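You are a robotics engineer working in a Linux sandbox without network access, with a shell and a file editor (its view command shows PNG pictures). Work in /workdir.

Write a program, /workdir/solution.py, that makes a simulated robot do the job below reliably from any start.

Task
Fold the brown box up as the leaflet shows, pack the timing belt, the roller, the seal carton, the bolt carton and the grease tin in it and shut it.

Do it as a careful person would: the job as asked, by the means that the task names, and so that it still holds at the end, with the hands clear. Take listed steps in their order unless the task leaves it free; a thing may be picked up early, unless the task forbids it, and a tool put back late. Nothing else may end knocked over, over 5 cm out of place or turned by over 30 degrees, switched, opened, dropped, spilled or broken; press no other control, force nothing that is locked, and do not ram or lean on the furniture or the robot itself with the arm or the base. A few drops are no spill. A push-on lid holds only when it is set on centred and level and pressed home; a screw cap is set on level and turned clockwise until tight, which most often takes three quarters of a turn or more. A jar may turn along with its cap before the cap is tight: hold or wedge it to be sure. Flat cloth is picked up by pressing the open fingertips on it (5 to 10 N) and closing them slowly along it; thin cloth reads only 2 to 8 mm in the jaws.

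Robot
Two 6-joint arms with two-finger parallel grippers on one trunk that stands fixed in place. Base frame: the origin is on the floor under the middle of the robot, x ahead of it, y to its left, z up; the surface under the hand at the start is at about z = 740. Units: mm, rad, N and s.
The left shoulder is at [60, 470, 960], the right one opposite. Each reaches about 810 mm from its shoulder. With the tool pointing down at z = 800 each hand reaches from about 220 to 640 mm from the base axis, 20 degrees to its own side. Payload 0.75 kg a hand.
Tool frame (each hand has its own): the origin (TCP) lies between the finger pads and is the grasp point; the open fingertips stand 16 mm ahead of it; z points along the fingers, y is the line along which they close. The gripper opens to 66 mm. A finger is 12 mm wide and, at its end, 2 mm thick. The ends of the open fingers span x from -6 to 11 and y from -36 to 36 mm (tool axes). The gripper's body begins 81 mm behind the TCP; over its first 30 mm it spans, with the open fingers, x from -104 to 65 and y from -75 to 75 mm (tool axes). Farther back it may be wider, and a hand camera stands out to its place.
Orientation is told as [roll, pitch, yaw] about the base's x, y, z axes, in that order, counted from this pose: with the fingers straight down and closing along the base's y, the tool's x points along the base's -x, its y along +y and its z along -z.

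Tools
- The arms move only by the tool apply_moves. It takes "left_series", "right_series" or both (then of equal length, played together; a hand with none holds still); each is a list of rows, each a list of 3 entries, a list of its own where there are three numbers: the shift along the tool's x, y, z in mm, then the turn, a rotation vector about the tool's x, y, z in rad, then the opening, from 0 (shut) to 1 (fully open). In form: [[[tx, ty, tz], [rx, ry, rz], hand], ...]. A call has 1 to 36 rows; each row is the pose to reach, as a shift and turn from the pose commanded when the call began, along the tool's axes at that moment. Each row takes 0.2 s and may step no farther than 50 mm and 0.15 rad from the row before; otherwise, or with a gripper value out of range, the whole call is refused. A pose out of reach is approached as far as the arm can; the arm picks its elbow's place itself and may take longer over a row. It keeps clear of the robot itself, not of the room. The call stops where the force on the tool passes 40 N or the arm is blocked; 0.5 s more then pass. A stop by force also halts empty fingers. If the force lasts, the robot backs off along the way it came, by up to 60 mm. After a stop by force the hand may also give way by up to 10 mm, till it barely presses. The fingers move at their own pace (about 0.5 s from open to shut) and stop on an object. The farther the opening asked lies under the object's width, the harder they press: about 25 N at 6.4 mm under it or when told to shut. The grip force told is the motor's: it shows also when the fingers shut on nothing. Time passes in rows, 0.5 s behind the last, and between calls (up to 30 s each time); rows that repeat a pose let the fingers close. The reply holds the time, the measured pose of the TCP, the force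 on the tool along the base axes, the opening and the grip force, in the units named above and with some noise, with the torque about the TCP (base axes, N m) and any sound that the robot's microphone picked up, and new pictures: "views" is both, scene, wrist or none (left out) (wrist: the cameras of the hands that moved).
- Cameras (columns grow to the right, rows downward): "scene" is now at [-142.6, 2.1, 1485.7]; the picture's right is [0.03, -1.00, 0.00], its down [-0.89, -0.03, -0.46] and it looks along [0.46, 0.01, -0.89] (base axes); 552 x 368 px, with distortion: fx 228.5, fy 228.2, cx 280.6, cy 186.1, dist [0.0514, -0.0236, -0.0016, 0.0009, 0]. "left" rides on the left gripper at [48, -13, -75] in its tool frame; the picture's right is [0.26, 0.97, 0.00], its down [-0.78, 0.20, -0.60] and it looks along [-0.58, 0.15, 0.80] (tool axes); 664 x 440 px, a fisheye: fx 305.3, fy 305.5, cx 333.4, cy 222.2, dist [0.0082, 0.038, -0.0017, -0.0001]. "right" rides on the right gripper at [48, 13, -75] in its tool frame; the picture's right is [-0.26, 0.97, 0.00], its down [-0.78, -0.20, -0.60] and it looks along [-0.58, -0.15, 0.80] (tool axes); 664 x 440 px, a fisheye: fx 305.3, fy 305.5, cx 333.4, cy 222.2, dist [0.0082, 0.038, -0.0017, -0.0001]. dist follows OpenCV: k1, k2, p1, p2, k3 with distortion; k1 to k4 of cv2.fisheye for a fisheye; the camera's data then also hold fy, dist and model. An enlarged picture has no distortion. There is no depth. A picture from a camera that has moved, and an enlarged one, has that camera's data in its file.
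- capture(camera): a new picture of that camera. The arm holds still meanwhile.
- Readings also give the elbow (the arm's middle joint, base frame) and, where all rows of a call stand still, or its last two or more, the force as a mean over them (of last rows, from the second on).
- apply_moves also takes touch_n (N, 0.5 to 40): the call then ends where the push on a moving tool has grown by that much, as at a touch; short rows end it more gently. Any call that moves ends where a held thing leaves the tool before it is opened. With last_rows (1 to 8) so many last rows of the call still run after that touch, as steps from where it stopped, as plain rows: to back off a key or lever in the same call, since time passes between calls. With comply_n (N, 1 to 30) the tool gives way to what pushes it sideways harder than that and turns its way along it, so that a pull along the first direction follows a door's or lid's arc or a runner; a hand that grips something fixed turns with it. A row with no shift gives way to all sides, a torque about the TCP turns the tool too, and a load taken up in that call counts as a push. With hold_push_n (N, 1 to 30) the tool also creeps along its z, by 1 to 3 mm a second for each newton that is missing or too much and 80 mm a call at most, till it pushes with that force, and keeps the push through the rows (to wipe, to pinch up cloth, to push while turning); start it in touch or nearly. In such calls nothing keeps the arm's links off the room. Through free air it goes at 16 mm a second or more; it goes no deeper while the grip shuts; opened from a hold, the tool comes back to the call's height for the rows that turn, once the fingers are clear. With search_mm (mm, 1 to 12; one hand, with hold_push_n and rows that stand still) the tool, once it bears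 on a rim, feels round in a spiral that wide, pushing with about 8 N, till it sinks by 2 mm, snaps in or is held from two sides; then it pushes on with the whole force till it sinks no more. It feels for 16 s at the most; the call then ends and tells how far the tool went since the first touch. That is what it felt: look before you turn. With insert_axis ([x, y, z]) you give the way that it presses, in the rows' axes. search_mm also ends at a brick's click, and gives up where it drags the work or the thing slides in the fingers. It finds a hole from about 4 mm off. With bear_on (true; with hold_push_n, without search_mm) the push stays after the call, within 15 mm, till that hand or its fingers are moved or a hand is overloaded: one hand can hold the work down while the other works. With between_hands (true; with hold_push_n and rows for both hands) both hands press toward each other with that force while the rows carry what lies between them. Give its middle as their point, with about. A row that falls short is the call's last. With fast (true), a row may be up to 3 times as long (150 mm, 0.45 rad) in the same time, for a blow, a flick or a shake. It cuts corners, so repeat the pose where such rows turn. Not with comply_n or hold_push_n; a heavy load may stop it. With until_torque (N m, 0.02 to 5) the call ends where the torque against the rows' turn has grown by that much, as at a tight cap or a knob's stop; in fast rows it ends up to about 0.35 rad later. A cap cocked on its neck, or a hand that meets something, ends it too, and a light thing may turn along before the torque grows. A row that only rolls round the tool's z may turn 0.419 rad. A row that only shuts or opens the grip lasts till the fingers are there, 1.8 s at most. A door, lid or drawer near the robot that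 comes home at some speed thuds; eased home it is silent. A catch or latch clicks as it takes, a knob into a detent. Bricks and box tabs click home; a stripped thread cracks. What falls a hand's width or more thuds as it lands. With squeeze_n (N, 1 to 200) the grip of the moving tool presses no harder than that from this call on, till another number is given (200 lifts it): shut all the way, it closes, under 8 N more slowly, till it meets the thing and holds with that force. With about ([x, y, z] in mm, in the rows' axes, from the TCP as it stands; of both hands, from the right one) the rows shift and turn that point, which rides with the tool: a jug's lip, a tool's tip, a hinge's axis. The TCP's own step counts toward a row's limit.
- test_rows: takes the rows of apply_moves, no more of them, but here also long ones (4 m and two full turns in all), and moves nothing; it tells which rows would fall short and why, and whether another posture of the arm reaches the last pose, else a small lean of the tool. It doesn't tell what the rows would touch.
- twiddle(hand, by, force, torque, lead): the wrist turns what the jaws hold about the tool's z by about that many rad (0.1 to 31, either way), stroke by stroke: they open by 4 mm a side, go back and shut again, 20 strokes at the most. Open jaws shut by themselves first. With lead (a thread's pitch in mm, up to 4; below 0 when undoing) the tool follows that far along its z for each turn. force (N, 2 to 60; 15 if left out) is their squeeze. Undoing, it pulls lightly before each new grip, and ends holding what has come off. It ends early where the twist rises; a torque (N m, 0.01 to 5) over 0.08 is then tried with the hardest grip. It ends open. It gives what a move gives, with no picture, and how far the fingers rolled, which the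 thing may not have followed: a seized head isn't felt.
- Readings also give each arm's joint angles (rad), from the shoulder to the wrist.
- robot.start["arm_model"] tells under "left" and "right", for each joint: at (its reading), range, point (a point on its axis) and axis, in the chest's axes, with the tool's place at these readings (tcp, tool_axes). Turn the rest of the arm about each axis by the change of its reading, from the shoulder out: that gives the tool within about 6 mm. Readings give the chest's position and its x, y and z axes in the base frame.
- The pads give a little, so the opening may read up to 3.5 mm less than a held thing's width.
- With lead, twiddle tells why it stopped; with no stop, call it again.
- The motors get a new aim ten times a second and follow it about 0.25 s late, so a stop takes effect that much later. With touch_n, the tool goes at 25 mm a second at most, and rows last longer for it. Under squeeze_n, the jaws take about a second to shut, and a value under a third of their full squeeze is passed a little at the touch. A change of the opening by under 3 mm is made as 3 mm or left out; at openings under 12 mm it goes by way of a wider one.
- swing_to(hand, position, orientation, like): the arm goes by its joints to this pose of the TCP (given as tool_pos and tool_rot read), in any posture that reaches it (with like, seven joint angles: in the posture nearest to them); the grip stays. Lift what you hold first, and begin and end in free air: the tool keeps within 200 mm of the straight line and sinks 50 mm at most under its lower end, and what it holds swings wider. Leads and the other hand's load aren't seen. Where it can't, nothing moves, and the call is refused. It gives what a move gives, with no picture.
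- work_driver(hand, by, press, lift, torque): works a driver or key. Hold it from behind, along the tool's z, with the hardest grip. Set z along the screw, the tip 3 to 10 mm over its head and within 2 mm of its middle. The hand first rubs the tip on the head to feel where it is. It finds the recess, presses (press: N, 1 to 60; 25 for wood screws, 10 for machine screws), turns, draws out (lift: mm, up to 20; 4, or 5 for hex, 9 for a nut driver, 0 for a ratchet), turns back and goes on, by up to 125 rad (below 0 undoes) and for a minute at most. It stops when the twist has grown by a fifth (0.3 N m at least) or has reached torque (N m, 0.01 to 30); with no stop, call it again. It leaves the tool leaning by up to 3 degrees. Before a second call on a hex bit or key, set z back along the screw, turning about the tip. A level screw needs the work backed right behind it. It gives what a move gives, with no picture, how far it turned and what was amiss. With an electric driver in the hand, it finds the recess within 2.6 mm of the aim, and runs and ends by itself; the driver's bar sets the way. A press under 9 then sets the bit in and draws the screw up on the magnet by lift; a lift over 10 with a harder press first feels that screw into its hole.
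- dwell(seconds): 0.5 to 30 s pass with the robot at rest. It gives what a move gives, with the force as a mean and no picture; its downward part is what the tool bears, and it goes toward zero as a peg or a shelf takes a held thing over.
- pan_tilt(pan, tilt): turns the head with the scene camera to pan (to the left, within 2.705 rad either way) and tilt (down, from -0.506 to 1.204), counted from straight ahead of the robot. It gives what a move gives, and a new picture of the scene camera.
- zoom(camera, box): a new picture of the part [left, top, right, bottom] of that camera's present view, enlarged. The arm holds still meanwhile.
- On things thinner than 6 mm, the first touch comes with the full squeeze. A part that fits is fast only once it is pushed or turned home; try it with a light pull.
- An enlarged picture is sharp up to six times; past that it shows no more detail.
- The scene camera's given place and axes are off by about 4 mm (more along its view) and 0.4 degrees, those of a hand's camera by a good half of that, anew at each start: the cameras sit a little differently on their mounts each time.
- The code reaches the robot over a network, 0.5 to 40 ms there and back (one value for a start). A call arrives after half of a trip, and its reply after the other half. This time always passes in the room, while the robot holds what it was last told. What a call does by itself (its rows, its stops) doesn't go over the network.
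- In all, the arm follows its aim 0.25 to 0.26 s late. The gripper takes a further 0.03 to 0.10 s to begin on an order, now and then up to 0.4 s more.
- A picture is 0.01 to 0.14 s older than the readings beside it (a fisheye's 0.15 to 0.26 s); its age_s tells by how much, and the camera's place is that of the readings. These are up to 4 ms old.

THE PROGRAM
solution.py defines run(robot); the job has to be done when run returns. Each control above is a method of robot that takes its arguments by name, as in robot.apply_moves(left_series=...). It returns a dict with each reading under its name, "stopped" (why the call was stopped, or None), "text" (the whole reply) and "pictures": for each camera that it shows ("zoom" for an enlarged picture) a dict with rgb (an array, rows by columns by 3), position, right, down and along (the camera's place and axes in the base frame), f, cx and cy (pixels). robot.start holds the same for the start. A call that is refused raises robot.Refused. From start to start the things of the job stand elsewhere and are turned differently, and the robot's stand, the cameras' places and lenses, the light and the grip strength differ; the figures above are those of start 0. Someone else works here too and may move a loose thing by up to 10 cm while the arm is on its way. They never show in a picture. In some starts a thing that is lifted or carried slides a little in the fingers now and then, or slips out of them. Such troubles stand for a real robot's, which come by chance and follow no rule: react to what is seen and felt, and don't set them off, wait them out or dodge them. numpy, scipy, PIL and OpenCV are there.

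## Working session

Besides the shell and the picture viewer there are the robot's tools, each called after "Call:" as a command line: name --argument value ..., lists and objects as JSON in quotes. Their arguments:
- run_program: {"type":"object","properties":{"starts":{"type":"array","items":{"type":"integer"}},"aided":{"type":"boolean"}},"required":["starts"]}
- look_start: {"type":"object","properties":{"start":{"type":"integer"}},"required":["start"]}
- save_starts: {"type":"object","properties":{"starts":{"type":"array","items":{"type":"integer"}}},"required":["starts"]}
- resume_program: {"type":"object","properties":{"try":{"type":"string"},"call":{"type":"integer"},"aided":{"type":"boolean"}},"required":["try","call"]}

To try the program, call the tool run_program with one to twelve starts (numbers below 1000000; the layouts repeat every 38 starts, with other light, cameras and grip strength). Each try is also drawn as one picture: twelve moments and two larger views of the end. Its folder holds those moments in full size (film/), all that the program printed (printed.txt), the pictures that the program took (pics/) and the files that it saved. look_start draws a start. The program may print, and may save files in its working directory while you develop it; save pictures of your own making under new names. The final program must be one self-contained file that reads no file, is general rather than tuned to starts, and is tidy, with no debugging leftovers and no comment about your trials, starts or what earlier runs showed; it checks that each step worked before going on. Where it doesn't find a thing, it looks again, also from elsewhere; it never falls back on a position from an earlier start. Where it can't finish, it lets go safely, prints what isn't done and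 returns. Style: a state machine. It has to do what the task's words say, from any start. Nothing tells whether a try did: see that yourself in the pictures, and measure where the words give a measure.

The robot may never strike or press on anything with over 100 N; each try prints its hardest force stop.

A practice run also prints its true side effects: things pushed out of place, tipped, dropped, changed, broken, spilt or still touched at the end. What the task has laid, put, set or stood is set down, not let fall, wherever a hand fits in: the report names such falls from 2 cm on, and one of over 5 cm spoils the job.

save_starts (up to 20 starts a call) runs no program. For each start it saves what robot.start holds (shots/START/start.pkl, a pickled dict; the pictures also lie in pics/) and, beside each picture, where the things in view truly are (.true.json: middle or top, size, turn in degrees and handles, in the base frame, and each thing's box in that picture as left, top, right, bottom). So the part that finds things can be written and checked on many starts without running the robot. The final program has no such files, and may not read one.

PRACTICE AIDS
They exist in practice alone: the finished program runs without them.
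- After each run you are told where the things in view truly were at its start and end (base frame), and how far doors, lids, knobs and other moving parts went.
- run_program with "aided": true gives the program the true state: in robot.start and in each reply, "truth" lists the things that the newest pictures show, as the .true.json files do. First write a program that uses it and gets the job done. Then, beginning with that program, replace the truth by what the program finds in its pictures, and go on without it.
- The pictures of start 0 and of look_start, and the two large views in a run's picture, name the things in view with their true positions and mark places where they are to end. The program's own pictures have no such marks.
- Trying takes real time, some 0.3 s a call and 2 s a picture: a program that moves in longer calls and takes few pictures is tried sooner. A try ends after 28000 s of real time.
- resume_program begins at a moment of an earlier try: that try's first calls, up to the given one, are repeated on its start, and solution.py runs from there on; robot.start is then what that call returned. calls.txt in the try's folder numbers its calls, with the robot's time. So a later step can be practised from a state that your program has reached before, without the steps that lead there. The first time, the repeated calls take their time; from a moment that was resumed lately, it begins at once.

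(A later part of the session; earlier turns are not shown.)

```bash
cd /workdir && wc -l src/*.py && cat dev/build.sh && grep -n "TRIES\|def attempt\|def recover\|def run\|except" src/*.py
```

```text
   302 src/p1_model.py
   329 src/p2_arms.py
   377 src/p3_vision.py
   159 src/p4_bench.py
   708 src/p5_skills.py
   303 src/p6_job.py
  2178 total
cd /workdir; for f in src/p*.py; do python3 -c "import sys; print(open(sys.argv[1]).read().rstrip()+'\n\n')" $f; done | python3 -c "import sys; print(sys.stdin.read().rstrip())" > solution.py
if [ "$1" != final ]; then cat dev/dbg.py >> solution.py; [ -n "$1" ] && echo "$1" >> solution.py; fi
python3 -c "import runpy; runpy.run_path('solution.py')"
src/p5_skills.py:622:        except Trouble:
src/p6_job.py:4:TRIES = 7
src/p6_job.py:30:    def run(self):
src/p6_job.py:36:    def attempt(self, state):
src/p6_job.py:39:        except (Trouble, self.body.robot.Refused) as trouble:
src/p6_job.py:46:    def recover(self):
src/p6_job.py:55:            except (Trouble, self.body.robot.Refused) as trouble:
src/p6_job.py:57:        return self.todo[0] if self.failures[self.todo[0]] < TRIES else 'end'
src/p6_job.py:302:def run(robot):
```

```bash
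cd /workdir && cat src/p6_job.py
```

```text
# ------------------------------------------------------------------------------------------- the job

LOCKED = (*FRONT, 'far side', 'near side', 'far front ear', 'near front ear')
TRIES = 7


class Job(Folding, Carrying):
    """The state machine. A state that works leads to the next; one that fails leads by 'recover' back to itself."""

    def __init__(self, robot):
        body = Body(robot)
        super().__init__(body, Bench(body))
        self.states = {
            'survey the table': self.survey,
            'calibrate the arms': self.calibrate,
            **{f'raise the {end} side': partial(self.side, end) for end in ('far', 'near')},
            **{f'fold the {end} {row} ear in': partial(self.ear, end, row)
               for end in ('near', 'far') for row in ('back', 'front')},
            'bend the inner wall': self.inner_wall,
            'lock the front wall': self.front,
            **{f'raise the {end} wing': partial(self.wing, end) for end in ('far', 'near')},
            'raise the flap': self.flap,
            'slide the box between the hands': self.centre,
            **{f'pack the {name}': partial(self.pack, name) for name in KINDS},
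            'raise the lid': self.raise_lid,
            'shut the box': self.shut,
        }
        self.todo, self.failures = list(self.states), Counter()

    def run(self):
        state = self.todo[0]
        while state != 'end':
            state = self.recover() if state == 'recover' else self.attempt(state)
        print('Not done: ' + ', '.join(self.todo) + '.' if self.todo else 'The box is folded, packed and shut.')

    def attempt(self, state):
        try:
            self.states[state]()
        except (Trouble, self.body.robot.Refused) as trouble:
            print(f'Failed to {state}: {trouble}.')
            self.failures[state] += 1
            return 'recover'
        self.todo.remove(state)
        return self.todo[0] if self.todo else 'end'

    def recover(self):
        """Take the hands out of the work; then try again, or give up."""
        for _ in range(3):
            try:
                for arm in sorted(self.body.arms, key=lambda arm: -arm.tip()[2]):
                    if arm.tip()[2] < TABLE + 240:
                        self.withdraw(arm)
                self.park()
                break
            except (Trouble, self.body.robot.Refused) as trouble:
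                print(f'Failed to clear the hands: {trouble}.')
        return self.todo[0] if self.failures[self.todo[0]] < TRIES else 'end'

    # ---- getting ready

    def survey(self):
        self.park()
        self.bench.survey()

    def calibrate(self):
        """Photograph the flat blank from many poses of each hand; this tells the joints' and cameras' errors."""
        bench, random = self.bench, np.random.default_rng(sum(self.failures.values()))
        views = [bench.look()]
        for arm, span in (self.right, (-170, 30)), (self.left, (30, 280)):
            ways, solids = [], bench.solids(box=True)
            for x, y, z, turn, way_of_lean, lean in random.uniform((-130, span[0], 60, -50, -25, 0),
                                                                   (110, span[1], 150, 140, 115, 40), (300, 6)):
                axes = tool_axes(np.r_[heading(90 + arm.sign * turn), 0], -lean * np.r_[heading(arm.sign * way_of_lean), 0])
                way = Way(bench.box.at(x, y, z), axes, OPEN)
                if len(ways) < 10 and arm.ease([way], solids, room=40) > 0.8:
                    ways.append(way)
            for way in sorted(ways, key=lambda way: arm.solve(way)[5]):
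                arm.travel(way, solids, margin=25)
                views.append(bench.wrist(arm))
            self.park(arm)
        before = bench.box
        bench.look()
        if np.linalg.norm(bench.box.origin - before.origin) > 3:
            raise Trouble('the blank has been moved')
        bench.box, bench.errors = fit_cameras(views, bench.box)
        for arm in self.body.arms:
            arm.set_offsets(bench.errors[arm.name][6:])
        bench.survey()

    def bring(self, goal, low, high, areas=()):
        """Drag the box to `goal` unless it stands between `low` and `high`; clear its way and these areas of items."""
        bench = self.bench
        for _ in range(12):
            self.park()
            bench.spot(bench.look())
            for name in sorted(KINDS.keys() - bench.items.keys()):
                self.locate(name)
            place = bench.box.place
            there = np.all((place >= low) & (place <= high))
            boxes = [bench.box.changed(share * (goal - place) * (not there)) for share in np.linspace(0.2, 1, 5)]
            in_way = [item for item in bench.items.values() if intrudes(item, boxes[-1], areas)
                      or not there and any(intrudes(item, box, BLANK) for box in boxes)]
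            if in_way:
                self.put_aside(self.locate(in_way[0].name), boxes)
            elif there:
                return
            else:
                self.drag(boxes[-1])
        raise Trouble('the box does not come to its place')

    def prepare(self, near=0, far=142, turn=0, farthest=406, landing=0):
        """Make room for folding work that reaches this far from the box's middle toward and away from the robot.

        A finger is to come down on the table as far as `landing` in front of the box's middle.
        """
        landing += self.bench.edge
        low, high = max(PLATFORM_EDGE + near, landing, 345), min(self.bench.leaflet[0] - far, max(farthest, landing + 14))
        low = min(low, high - 8)
        spare = min(7, (high - low) / 2)
        self.bring((np.clip(402, low + spare, high - spare), -60, turn), (low, -68, turn - 0.04), (high, -52, turn + 0.04),
                   ELBOW_ROOM)

    def release(self, holder):
        self.park(holder.other)
        self.lift_off(holder)

    # ---- folding

    @staticmethod
    def side_flap(end):
        return Flap(f'{end} side', np.array([SIDES[end] * HALF_X, -50, 0]), -SIDES[end] * EX, WALL, -10 * EY, 0.35, 12, 154)

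    def side(self, end):
        if end == 'far':
            self.prepare(far=163, farthest=392)
        elif self.bench.leaflet[0] > 548:
            self.prepare(near=211, landing=168)
        else:
            self.prepare(near=207, far=128, turn=0.09)
        self.hold(self.left, (-28 if end == 'far' else 0, 55), EX, 40, OPEN, 26)
        self.raise_flap(self.right, self.side_flap(end), 84, -80, (f'{end} front ear', f'{end} back ear'))
        self.release(self.left)

    def ear(self, end, row):
        name, arm, y = f'{end} {row} ear', *((self.right, -1) if row == 'front' else (self.left, 1))
        self.prepare(**{end: 158 if end == 'far' else 193})
        if row == 'front':
            self.hold(self.left, (0, 42), EX, 40, 52, 26)
        else:
            self.hold(self.right, (0, -20), -EX, -25, 30, 26)
        for top in (146, 149, 152, None):
            angle = self.peer(arm, 115 * y, name)[name]
            if angle > 72:
                return self.release(arm.other)
            if top:
                self.bench.expect(**{name: self.turn_ear(arm, SIDES[end], y, angle, top + 3 * y)})
        raise Trouble(f'the {name} does not stay in')

    def inner_wall(self):
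        self.prepare()
        flap = Flap('inner wall', np.array([-15, -143, 0]), EY, 49.3, ZERO, 0, 0, 0)
        for vigour in (5, 5, 7, 9, 9):
            angles = self.peer(self.right, -160, 'wall top')
            bend = angles['wall top'] + angles['inner wall']
            if bend > 12:
                return
            bend = self.pinch(self.right, flap, bend * (bend > 4), vigour, inset=9, farthest=40)
            self.bench.expect(wall_top=bend / 2, inner_wall=0)
        raise Trouble('the inner wall does not stay up')

    def front_stands(self):
        angles = self.peer(self.right, -120, *FRONT, height=110)
        stands = angles['front wall'] > 80 and sum(map(angles.get, FRONT)) > 200
        if stands:
            self.bench.expect(**dict.fromkeys(LOCKED, 90))
        return stands

    def front(self):
        bench, right, x = self.bench, self.right, 45
        self.park()
        bench.look(*FRONT)
        self.prepare(far=170)
        self.hold(self.left, (0, 45), EX, 40, 8, 26)
        if self.front_stands():
            self.approach(right, Way(bench.box.at(x, -80, 22), bench.box.tool(EY), 40))
        else:
            for end in SIDES:
                angle = self.peer(right, -80, f'{end} side')[f'{end} side']
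                if angle < 88:
                    self.sweep(right, self.side_flap(end), angle, 96)
            angles = self.peer(right, -150, *FRONT, height=110)
            self.body.clicks = 0
            (self.shove_front if sum(map(angles.get, FRONT)) > 130 else self.roll_front)(right, x)
            bench.expect(**dict.fromkeys(LOCKED, 90))
        self.lock_front(right, x, self.left)
        if self.body.clicks:
            self.seat_front()
        self.park(self.left)
        if not (self.front_stands() and self.body.clicks):
            raise Trouble('the tabs did not click into their slots')
        bench.bent -= set(LOCKED)

    def wing(self, end):
        if end == 'far':
            self.prepare(far=150)
        else:
            self.prepare(near=208, far=115, landing=156)
        self.hold(self.right, (-45 if end == 'far' else 0, 164), EX, -36, 20, 24)
        lean = EY * (4 if end == 'far' else 10)
        flap = Flap(f'{end} wing', np.array([SIDES[end] * WING_X, 272, 0]), -SIDES[end] * EX, 40, lean, 0.28, 10, 158)
        self.raise_flap(self.left, flap, 88, 290)
        self.release(self.right)

    def flap(self):
        """The flap is bent only part of the way: its spring against the front wall is what keeps the lid shut."""
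        self.prepare(far=115)
        self.hold(self.right, (-35, 164), EX, -36, 20, 24)
        self.raise_flap(self.left, Flap('flap', np.array([0, 312.7, 0]), -EY, FLAP, ZERO, 0.3, 10, 96), 46, 320)
        self.release(self.right)

    # ---- packing and shutting

    def centre(self):
        self.bring((371, -15, 0), (365, -35, -0.07), (388, 5, 0.07))

    def pack(self, name):
        """Set an item down at its place in the box. One that has fallen in is taken up again, if that can be done."""
        bench, set_down = self.bench, False
        for attempt in range(7):
            self.park()
            bench.look()
            item = self.locate(name)
            goal, inside = self.slot(item), bench.in_box(item) and not item.tipped
            if inside and set_down and np.linalg.norm(item.foot[:2] - goal.foot[:2]) < 9 and bench.wall_gap(item) > 5:
                return
            rating, *how = self.plan(item, self.either_way(goal))
            if inside and (set_down and rating < 0.1 or attempt + self.failures[f'pack the {name}'] > 4):
                return
            if rating > 0.1:
                self.carry(item, *how)
                set_down = True
            else:
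                self.put_aside(item, [bench.box])
        raise Trouble(f'the {name} does not get into the box')

    def opening(self):
        """Measure how far the lid has come round, from 0 (flat on the table) to 180 degrees (shut)."""
        self.bench.look(*BACK)
        return sum(map(self.bench.box.angles.get, BACK))

    def spread_walls(self):
        """Set both side walls upright; the right hand ends holding the near one."""
        self.steady(self.right, 1)
        self.withdraw(self.right)
        self.bench.look()
        self.steady(self.right, -1)

    def raise_lid(self):
        self.park()
        self.opening()
        self.spread_walls()
        for _ in range(3):
            if self.opening() > 12:
                break
            self.peer(self.left, 115)
            for side in SIDES.values():
                self.turn_ear(self.left, side, 1, 72, 104)
            self.peer(self.left, 280, 'near wing')
            self.lift_lid(self.left)
            self.bench.expect(back_wall=12, lid=12)
            self.park(self.left)
        else:
            raise Trouble('the lid does not stay up')
        self.swing_lid(self.left, LID_UP)
        self.withdraw(self.right)
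        self.left.move(self.peg(70, 8, 140, 48), self.peg(40, 0, 150, 48), self.peg(28, 0, 190, 48), step=15)
        self.bench.expect(back_wall=48, lid=6)
        self.park()
        self.opening()
        if self.bench.box.angles['back wall'] < 20:
            raise Trouble('the back wall did not come up')

    def shut(self):
        bench = self.bench
        self.park()
        self.opening()
        if self.failures['shut the box'] and bench.box.angles['lid'] < 40:
            bench.expect(flap=54)
            self.spread_walls()
            self.withdraw(self.right)
            self.park()
        self.swing_lid(self.left, LID_OVER)
        bench.look('lid')
        self.tuck_flap(self.right, self.left)
        self.park()
        self.right.wait(5)
        bench.look('lid', 'flap')
        if bench.agreement < 0.93 or sum(map(bench.box.angles.get, BACK)) < 175 or bench.box.angles['flap'] < 42:
            raise Trouble('the lid does not stay shut')


def run(robot):
    Job(robot).run()
```

```bash
cd /workdir && ls; ls dev | head -100; ls *.png dev/*.png 2>/dev/null | head -50; find . -iname "*leaf*" | head
```

```text
dev
pics
runs
shots
solution.py
src
src_bak_131
src_bak_139
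src_bak_145
start0
a10.py
a11.py
a12.py
a13.py
a14.py
a15.py
a16.py
a17.py
a5.py
a6.py
a7.py
a8.py
a9.py
b1.py
b2.py
b3.py
b4.py
base.py
build.sh
c1.py
cal_obs.pkl
cam.py
col.py
dbg.py
drop.py
dry.py
e1.py
e10.py
e11.py
e12.py
e13.py
e14.py
e15.py
e16.py
e17.py
e18.py
e19.py
e2.py
e20.py
e21.py
e22.py
e23.py
e24.py
e25.py
e26.py
e27.py
e28.py
e29.py
e3.py
e30.py
e31.py
e32.py
e33.py
e34.py
e35.py
e36.py
e37.py
e38.py
e39.py
e4.py
e40.py
e41.py
e5.py
e6.py
e7.py
e8.py
e9.py
ed.py
ev.sh
fold.py
g.sh
h.py
kin.py
last.sh
lib0.py
lid.py
lidstat.py
log.sh
mk.sh
mo.py
mont.py
mv.sh
mv2.sh
mv3.sh
o.png
pack.py
pinchstat.py
poses.npy
pv.sh
reg.py
reg2.py
sum.sh
t1.py
t2.py
trk.py
trk2.py
v1.py
v2.py
x1.py
x2.py
dev/o.png
./pics/leaf.png
```

```bash
cd /workdir && cat src/p5_skills.py | sed -n 380,708p
```

```text
        """Take the lid by its near wing and bend it up, so that a finger fits under it."""
        box = self.bench.box
        start = box.angles['back wall'] + box.angles['lid']

        def way(bend, opening=0):
            return Way(box.at(-WING_X, *lid_point(0.56 * bend, 0.44 * bend, 125, 20.5)), box.tool(-EX, -0.25 * bend * EY),
                       opening, UP * (bend > start))

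        self.approach(arm, way(start, 26))
        arm.move(way(start)._replace(rows=7), squeeze_n=12)
        arm.move(*map(way, np.linspace(start, 82, 12)[1:]))
        arm.wait(1)
        arm.move(*(way(bend)._replace(push=ZERO) for bend in (70, 58, 47, 37)))
        self.lift_off(arm, 200, 26)

    def peg(self, back, lid, along, lean, force=0):
        """The shut fingertips behind the lid, this far along it; their flank bears on its edge while it is low."""
        box, flank = self.bench.box, 102 - lean
        point = lid_point(back, lid, along, -6)
        if flank > back + lid:
            point = lid_point(back, lid, LID, -6) - (LID - along) * heading(flank)
        return Way(box.at(0, *point), box.tool(-EX, lean * EY), 0, box.axes @ np.r_[0, force * heading(back + lid + 90)])

    def swing_lid(self, arm, stages):
        """Push the lid up and over from behind, through those of these stages that lie ahead of it."""
        box = self.bench.box
        back, lid = box.angles['back wall'], box.angles['lid']
        ahead = [stage for stage in stages if sum(stage[:2]) > back + lid + 5] or stages[-1:]
        first = self.peg(back, lid, *ahead[0][2:4])
        behind = box.axes @ np.r_[0, heading(max(0, back + lid - 90))]
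        arm.travel(Way(first.tip + 50 * behind, first.axes, 0), self.bench.solids(box=True))
        arm.move(first, step=15)
        for way in (self.peg(*stage) for stage in ahead):
            arm.move(way, step=15)
            if np.linalg.norm(arm.tip() - way.tip) > 14:
                raise Trouble('the lid is stuck')
        arm.wait(4)
        self.bench.expect(back_wall=90, lid=stages[-1][1])

    def tuck_flap(self, arm, backstop):
        """With one finger on the lid and one on the flap, bend the flap in and steer it down behind the front wall."""
        box, opening, bias = self.bench.box, 48, np.zeros(3)

        def on_flap(lid, flap, radius=28):
            return lid_point(90, lid, LID, 0) + radius * heading(90 + lid + flap) + 2 * heading(lid + flap)

        def way(lid, front, forward=0, down=1):
            along = [lid_point(90, lid, s, -2.5) for s in np.arange(100, LID, 0.25)]
            rear = min(along, key=lambda p: abs(np.linalg.norm(p - front) - opening) + 1000 * (p[0] < front[0]))
            lean = np.degrees(np.arctan2(*(rear - front)[::-1]))
            return Way(box.at(0, *rear) + bias, box.tool(EY, -lean * EY), opening, box.axes @ (0, forward, -down))

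        first = way(72, on_flap(72, min(48, box.angles['flap'] - 6)))
        arm.travel(Way(first.tip + 60 * UP, first.axes, opening), self.bench.solids(box=True), 1)
        bias += arm.descend(first._replace(push=ZERO), (45, 30, 15), 1).tip - first.tip
        arm.move(first._replace(tip=first.tip + bias), finger=1, step=5)

        stop = Way(box.at(0, 106, 38), box.tool(-EX, 45 * EY), 0)
        backstop.move(Way(backstop.tip() + 10 * UP, stop.axes, 0), stop._replace(tip=stop.tip + 45 * UP))
        stop = backstop.descend(stop, (30, 15))
        backstop.move(stop, Way(stop.tip - 8.5 * box.axes[:, 1], stop.axes, 0, -2 * box.axes[:, 1], 4))

        def gets_to(lid, front, forward=0, down=1):
            rows = arm.line([way(lid, front, forward, down)], 1, step=5, turn=0.04)
            counter = Way(stop.tip - 8.5 * box.axes[:, 1], stop.axes, 0, -(2 + forward) * box.axes[:, 1], len(rows))
            self.body.play({arm: rows, backstop: backstop.line([counter])})
            error = way(lid, front).tip - bias - arm.tip(1)
            if error[2] > -5:
                bias[:] += 0.4 * error
            return error[2] > -5

        for flap, forward in (60, 1), (80, 3), (104, 4.5):
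            gets_to(72, on_flap(72, flap), forward)
        for farther in (0, 3, 6, 9):
            gets_to(76, on_flap(76, 104, 27) + (farther, 0), 5 + farther / 3)
            if gets_to(80, (farther - 78, 58), 5.5 + farther / 3) and gets_to(83, (-84, 58), 1):
                break
        else:
            raise Trouble('the flap does not go in behind the front wall')
        for stage in (87, (-89, 56), 0, 2), (90, (-89, 52), 0, 4), (90, (-89, 52), 0, 6):
            gets_to(*stage)
        arm.shift(80 * UP)
        backstop.move(Way(backstop.tip() + box.axes @ (0, 30, 10), stop.axes, 0), step=5)
        self.bench.expect(back_wall=90, lid=90, flap=90)


# The front wall's, its top's and the inner wall's angles; the wrist's lean; the opening; how far behind the edge
# the finger pushes; the push on the card and the push toward the box; the share of the error that is taken up.
FRONT_ROLL = (
    ((10, 12, 10), 46, 0, 8, 1, 2, 0),
    ((24, 15, 22), 46, 0, 8, 2, 2, 0.7),
    ((45, 17, 24), 44, 20, 12, 3, 0, 0),
    ((60, 20, 25), 42, 50, 14, 3, 0, 0.7),
    ((70, 26, 27), 40, 66, 14, 3, 0, 0.7),
    ((75, 36, 33), 35, 66, 14, 3, 0, 0.7),
    ((78, 50, 44), 28, 66, 13, 4, 0, 0),
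    ((80, 64, 54), 17, 58, 11, 5, 0, 0),
    ((83, 75, 63), 10, 44, 10, 5, 0, -1),
    ((86, 84, 73), 5, 27, 10, 4, 2, -1),
    ((90, 90, 90), 0, 5, 12, 0, 3, 0),
)
# The back wall's and the lid's angles, how far along the lid the fingertips are, the wrist's lean, the push.
LID_UP = ((28, 10, 150, 48, 1), (47, 13, 150, 48, 1), (62, 14, 150, 48, 1), (76, 14, 140, 48, 1), (90, 12, 130, 45, 1))
LID_OVER = (*LID_UP, (90, 35, 120, 42, 1), (90, 48, 115, 42, 1), (90, 58, 100, 44, 1), (90, 70, 70, 48, 2))


def lid_point(back, lid, along, inside):
    """Y and height of a point `along` the lid from its crease and `inside` it."""
    return (HALF_Y, 1.5) + WALL * heading(back) + along * heading(back + lid) + inside * heading(back + lid + 90)


# How an item is held: the angle between the closing line and the item's length, and the lean about that line.
Grip = namedtuple('Grip', 'across lean')
# What folding needs free, as corners in the box frame: the blank with room for fingers, and for the front roll.
ELBOW_ROOM = (((-178, -215), (178, 330)), ((-110, 0), (110, 385)), ((0, -350), (90, 0)))
BLANK = (((-155, -150), (155, 310)), ((-105, -200), (105, 358)))


def intrudes(item, box, areas, margin=0):
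    flat = np.array([box.local(np.r_[point, TABLE])[:2] for point in (*item.outline(), item.foot[:2])])
    return any(np.all((flat > np.subtract(low, margin)) & (flat < np.add(high, margin)), axis=1).any() for low, high in areas)


class Carrying(Hands):
    """Picking the items up and setting them down."""

    @staticmethod
    def grasp(item, grip, opening=OPEN):
        closing = np.r_[heading(np.degrees(item.turn) + grip.across), 0]
        axes = rotation(closing * np.radians(grip.lean)) @ tool_axes(closing)
        return Way(item.foot + 14 * UP - 4 * axes[:, 2] / axes[2, 2], axes, opening)

    def rate(self, arm, item, grip, spare, things, margin):
        """How well the arm gets at an item with this grip, opened this much wider: 1 is with ease, 0 only just."""
        way = self.grasp(item, grip, item.size[1] + spare)
        ease = arm.ease([way._replace(tip=way.tip + 80 * UP), way], Solids(self.bench.furniture))
        if ease > 0:
            ease += min(0, things.distance(arm.spheres(arm.solve(way), way.opening)) - margin) / 6
        return ease

    def plan(self, item, goals):
        """The best arm, grip and goal for taking an item to one of these goals, and their rating."""
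        bench, best = self.bench, (0, None, None, None)
        walls = Solids(bench.box.solids()[1:])
        things = Solids([*bench.box.solids()[1:], *(other.solid() for other in bench.items.values() if other is not item)])
        ways_across = () if item.tipped else range(90, 450, {'round': 30, 'square': 90}.get(item.kind.shape, 180))
        for arm, across, lean in product(self.body.arms, ways_across, (0, 10, -10, 20, -20, 30, -30, 40, -40)):
            grip, cost = Grip(across, lean), 0.005 * abs(lean)
            rating = self.rate(arm, item, grip, 14, things, 2 - 5 * bench.in_box(item)) if 1 - cost > best[0] else 0
            for rank, goal in goals(grip) if rating - cost > best[0] else ():
                both = min(rating, self.rate(arm, goal, grip, 8, walls, -2)) - cost - rank
                if both > best[0]:
                    best = both, arm, grip, goal
        return best

    def slot(self, item):
        """The item at its place in the box, or a little off it where other items crowd it."""
        box, kind = self.bench.box, item.kind
        turn = box.place[2] + np.pi / 2 * kind.closing[0]
        others = [other.outline() for other in self.bench.contents() if other is not item]
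        fingers = np.array([(1, 1), (-1, 1), (-1, -1), (1, -1)]) * (8, kind.size[1] / 2 + 14) @ yaw(turn)[:2, :2].T

        def placed(shift):
            return Item(item.name, box.at(*np.add(kind.slot, shift), CARD), turn)

        def room(shift):
            there = placed(shift)
            return (min([7, self.bench.wall_gap(there) - 5] + [gap(there.outline(), other) for other in others])
                    + min([0] + [gap(fingers + there.foot[:2], other) for other in others]) - 0.3 * np.hypot(*shift))

        return placed(max(product(range(-10, 11, 2), repeat=2), key=room))

    @staticmethod
    def either_way(goal):
        """A goal turned so that the fingers close across it, whichever way the item is held."""
        return lambda grip: [(0, Item(goal.name, goal.foot, goal.turn + np.radians(way - grip.across))) for way in (90, 270)]

    def free_spot(self, item, boxes):
        """Whether an item would stand on bare table there, clear of other items and of the box at all these places."""
        return (self.bench.on_table(item)
                and all(Solids([other.solid()]).distance(item.spheres()) > 35
                        for other in self.bench.items.values() if other.name != item.name)
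                and not any(intrudes(item, box, BLANK, 12) for box in boxes)
                and not intrudes(item, boxes[-1], ELBOW_ROOM, 25))

    def parking(self, item, boxes):
        """The item at a few free places on its own side of the table, the handy ones first."""
        side = np.sign(item.foot[1] - boxes[-1].place[1])
        handy = (item.foot + 2 * np.array([400, side * 430, TABLE])) / 3
        feet = grid((260, 150 if side > 0 else -620), (700, 620 if side > 0 else -150), 20).reshape(-1, 3)
        spots = []
        for foot in sorted(feet, key=lambda foot: np.linalg.norm(foot - handy)):
            if len(spots) < 12 and all(np.linalg.norm(foot - spot.foot) > 50 for spot in spots):
                turned = (Item(item.name, foot, turn) for turn in np.radians((0, 90, 180, 270)))
                spots += [spot for spot in turned if self.free_spot(spot, boxes)]
        return lambda grip: [(np.linalg.norm(spot.foot - handy) / 1000, spot) for spot in spots]

    def pick(self, arm, item, grip):
        """Look at the item once more from close by, take it and lift it. Returns where it was."""
        bench, way = self.bench, self.grasp(item, grip)
        arm.travel(way._replace(tip=way.tip + 75 * unit(UP - way.axes[:, 2])), bench.solids(box=True))
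        found = bench.spot(bench.wrist(arm), [item.name], item.foot[:2] - 110, item.foot[:2] + 110, keen=True)
        seen, period = bench.items[item.name], {'round': 1e-3, 'square': np.pi / 2}.get(item.kind.shape, np.pi)
        if seen.tipped:
            self.park()
            self.tug(seen, [bench.box])
            raise Trouble(f'the {item.name} had tipped over')
        seen.turn += period * round((item.turn - seen.turn) / period)
        if not found or np.linalg.norm(seen.foot - item.foot) > 15 or abs(seen.turn - item.turn) > 0.2:
            doubted, bench.doubted = bench.doubted, item.foot
            if np.linalg.norm(doubted - item.foot) > 6:
                raise Trouble(f'the {item.name} is not where it was')
            seen = item     # the head has seen it at this place twice
        way = arm.descend(self.grasp(seen, grip, item.size[1] + 14), (45, 30, 18, 6))
        arm.move(way, way._replace(opening=0, rows=4), squeeze_n=200)
        if not -7 < arm.width - item.size[1] < 4:
            raise Trouble(f'the {item.name} is not in the fingers')
        place, axes = arm.forward(arm.row.joints)[:2]
        arm.load = np.c_[(seen.spheres()[:, :3] - place) @ axes, seen.spheres()[:, 3]]
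        del bench.items[item.name]
        return seen

    def set_down(self, arm, goal, grip, height):
        """Carry the held item to its goal, lower it till it bears and let go."""
        way = self.grasp(goal, grip, 0)
        arm.travel(way._replace(tip=way.tip + height * UP), self.bench.solids(box=True), margin=min(15, height / 2))
        if not -7 < arm.width - goal.size[1] < 6:
            arm.load = arm.load[:0]
            raise Trouble(f'the {goal.name} slipped out of the fingers')
        way = arm.descend(way, np.arange(height - 10, 3, -14))
        arm.move(way._replace(push=-3 * UP, rows=4))
        self.bench.items[goal.name], arm.load = goal, arm.load[:0]
        way = way._replace(opening=min(OPEN, arm.width + 9))
        arm.move(way._replace(rows=4), way._replace(tip=way.tip + 75 * UP))

    def carry(self, item, arm, grip, goal):
        """Take an item to its goal; if that fails with the item still held, put it back."""
        source = self.pick(arm, item, grip)
        height = 72 if self.bench.in_box(source) or self.bench.in_box(goal) else 44
        try:
            arm.shift(height * UP)
            self.set_down(arm, goal, grip, height)
        except Trouble:
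            if len(arm.load) and arm.width > item.size[1] - 7:
                arm.shift(max(0, TABLE + 90 - arm.tip()[2]) * UP)
                self.set_down(arm, source, grip, height)
            raise

    def tug_step(self, arm, item, boxes):
        """A short straight way for an item toward open table within easy reach."""
        bench = self.bench
        others = [other.solid() for other in bench.items.values() if other is not item]
        things = Solids([*bench.furniture, *bench.box.solids(), *others])

        def room(step):
            return things.distance(item.moved(step + 8 * UP).spheres())

        def merit(step):
            there = item.moved(step)
            return (200 * bench.on_table(there) + 60 * self.free_spot(there, boxes) + 2 * min(room(step), 30)
                    - abs(np.linalg.norm((there.foot - arm.shoulder)[:2]) - 430))

        ways = product(np.degrees(item.turn) + np.array([90, 270]), [45]) if item.tipped else product(range(0, 360, 15), (25, 50, 90))
        steps = [length * np.r_[heading(way), 0] for way, length in ways]
        steps = [step for step in steps if (item.foot + step)[0] > max(bench.edge, 225) + 25
                 and all(room(share * step) > min(0, room(ZERO)) - 1 - 8 * item.tipped for share in (0.15, 0.4, 0.7, 1))]
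        if not steps:
            raise Trouble(f'the {item.name} cannot be reached')
        return max(steps, key=merit)

    def tug(self, item, boxes):
        """Draw an item that can't be gripped to a better place: hooked from behind, or else by its top.

        Drawn sideways by its top, an item that stands on its edge lies down.
        """
        bench, arm = self.bench, self.left if item.foot[1] > boxes[-1].place[1] else self.right
        step, card, opening = self.tug_step(arm, item, boxes), Solids(bench.box.solids()), 0 if item.tipped else 20
        inward = unit((arm.shoulder - item.foot) * (1, 1, 0))
        behind = unit(step) * (22 + 1 / np.abs(2 * unit(step) @ yaw(item.turn) / item.size).max())
        hands = [*product(np.outer((1, -1), np.cross(UP, inward)), (0, 20, 35, 43, 50)),
                 *product([*bench.box.axes.T[:2], *-bench.box.axes.T[:2]], [0])]

        def ways(option):
            (closing, lean), hooked = option
            tip = item.foot + (item.size[2] + 5 * np.sin(np.radians(lean))) * UP - hooked * (behind + 13 * UP)
            start = Way(tip, tool_axes(closing, lean * inward), opening)
            return [start, start._replace(tip=tip + step + 10 * hooked * unit(step))]

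        def liking(option):
            (_, lean), hooked = option
            poses = [q for q in map(arm.solve, ways(option)) if q is not None]
            return hooked - 0.005 * lean + min([0] + [card.distance(arm.spheres(q, opening)) - 6 * hooked for q in poses]) / 3

        del bench.items[item.name]
        option = self.easiest(arm, product(hands, [0] if item.tipped else [1, 0]), ways, liking)
        (start, end), hooked = ways(option), option[1]
        self.approach(arm, start._replace(tip=start.tip + 45 * UP))
        bias, press = arm.descend(start, (38, 22 if hooked else 10)).tip - start.tip, 6 * (hooked - 1) * UP
        arm.move(start._replace(tip=start.tip + bias, push=press),
                 end._replace(tip=end.tip + bias, push=2 * unit(step) + press), step=6)
        self.lift_off(arm)
        bench.items[item.name] = item.moved(step)

    def locate(self, name):
        """Find an item afresh: from the head, else with the hands' cameras from several places."""
        bench = self.bench
        if not bench.find_items([name], keen=True):
            return bench.items[name]
        for arm, (x, y) in product(self.body.arms, ((330, 400), (520, 400), (330, 200), (500, 200), (380, 60), (450, 60))):
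            way = Way(np.array([x, -arm.sign * y, TABLE + 170]), tool_axes(EY, -20 * EX), OPEN)
            way = way._replace(axes=tool_axes(-EY, 5 * EX)) if x < 400 else way
            if arm.ease([way], bench.solids(box=True)) > 0.3:
                arm.travel(way, bench.solids(box=True))
                found = bench.spot(bench.wrist(arm), [name], keen=True)
                self.park(arm)
                if found:
                    return bench.items[name]
        bench.items.pop(name, None)
        raise Trouble(f'the {name} cannot be found')

    def put_aside(self, item, boxes):
        rating, *how = self.plan(item, self.parking(item, boxes))
        if rating > 0.1:
            self.carry(item, *how)
        else:
            self.tug(item, boxes)
        self.park()
```

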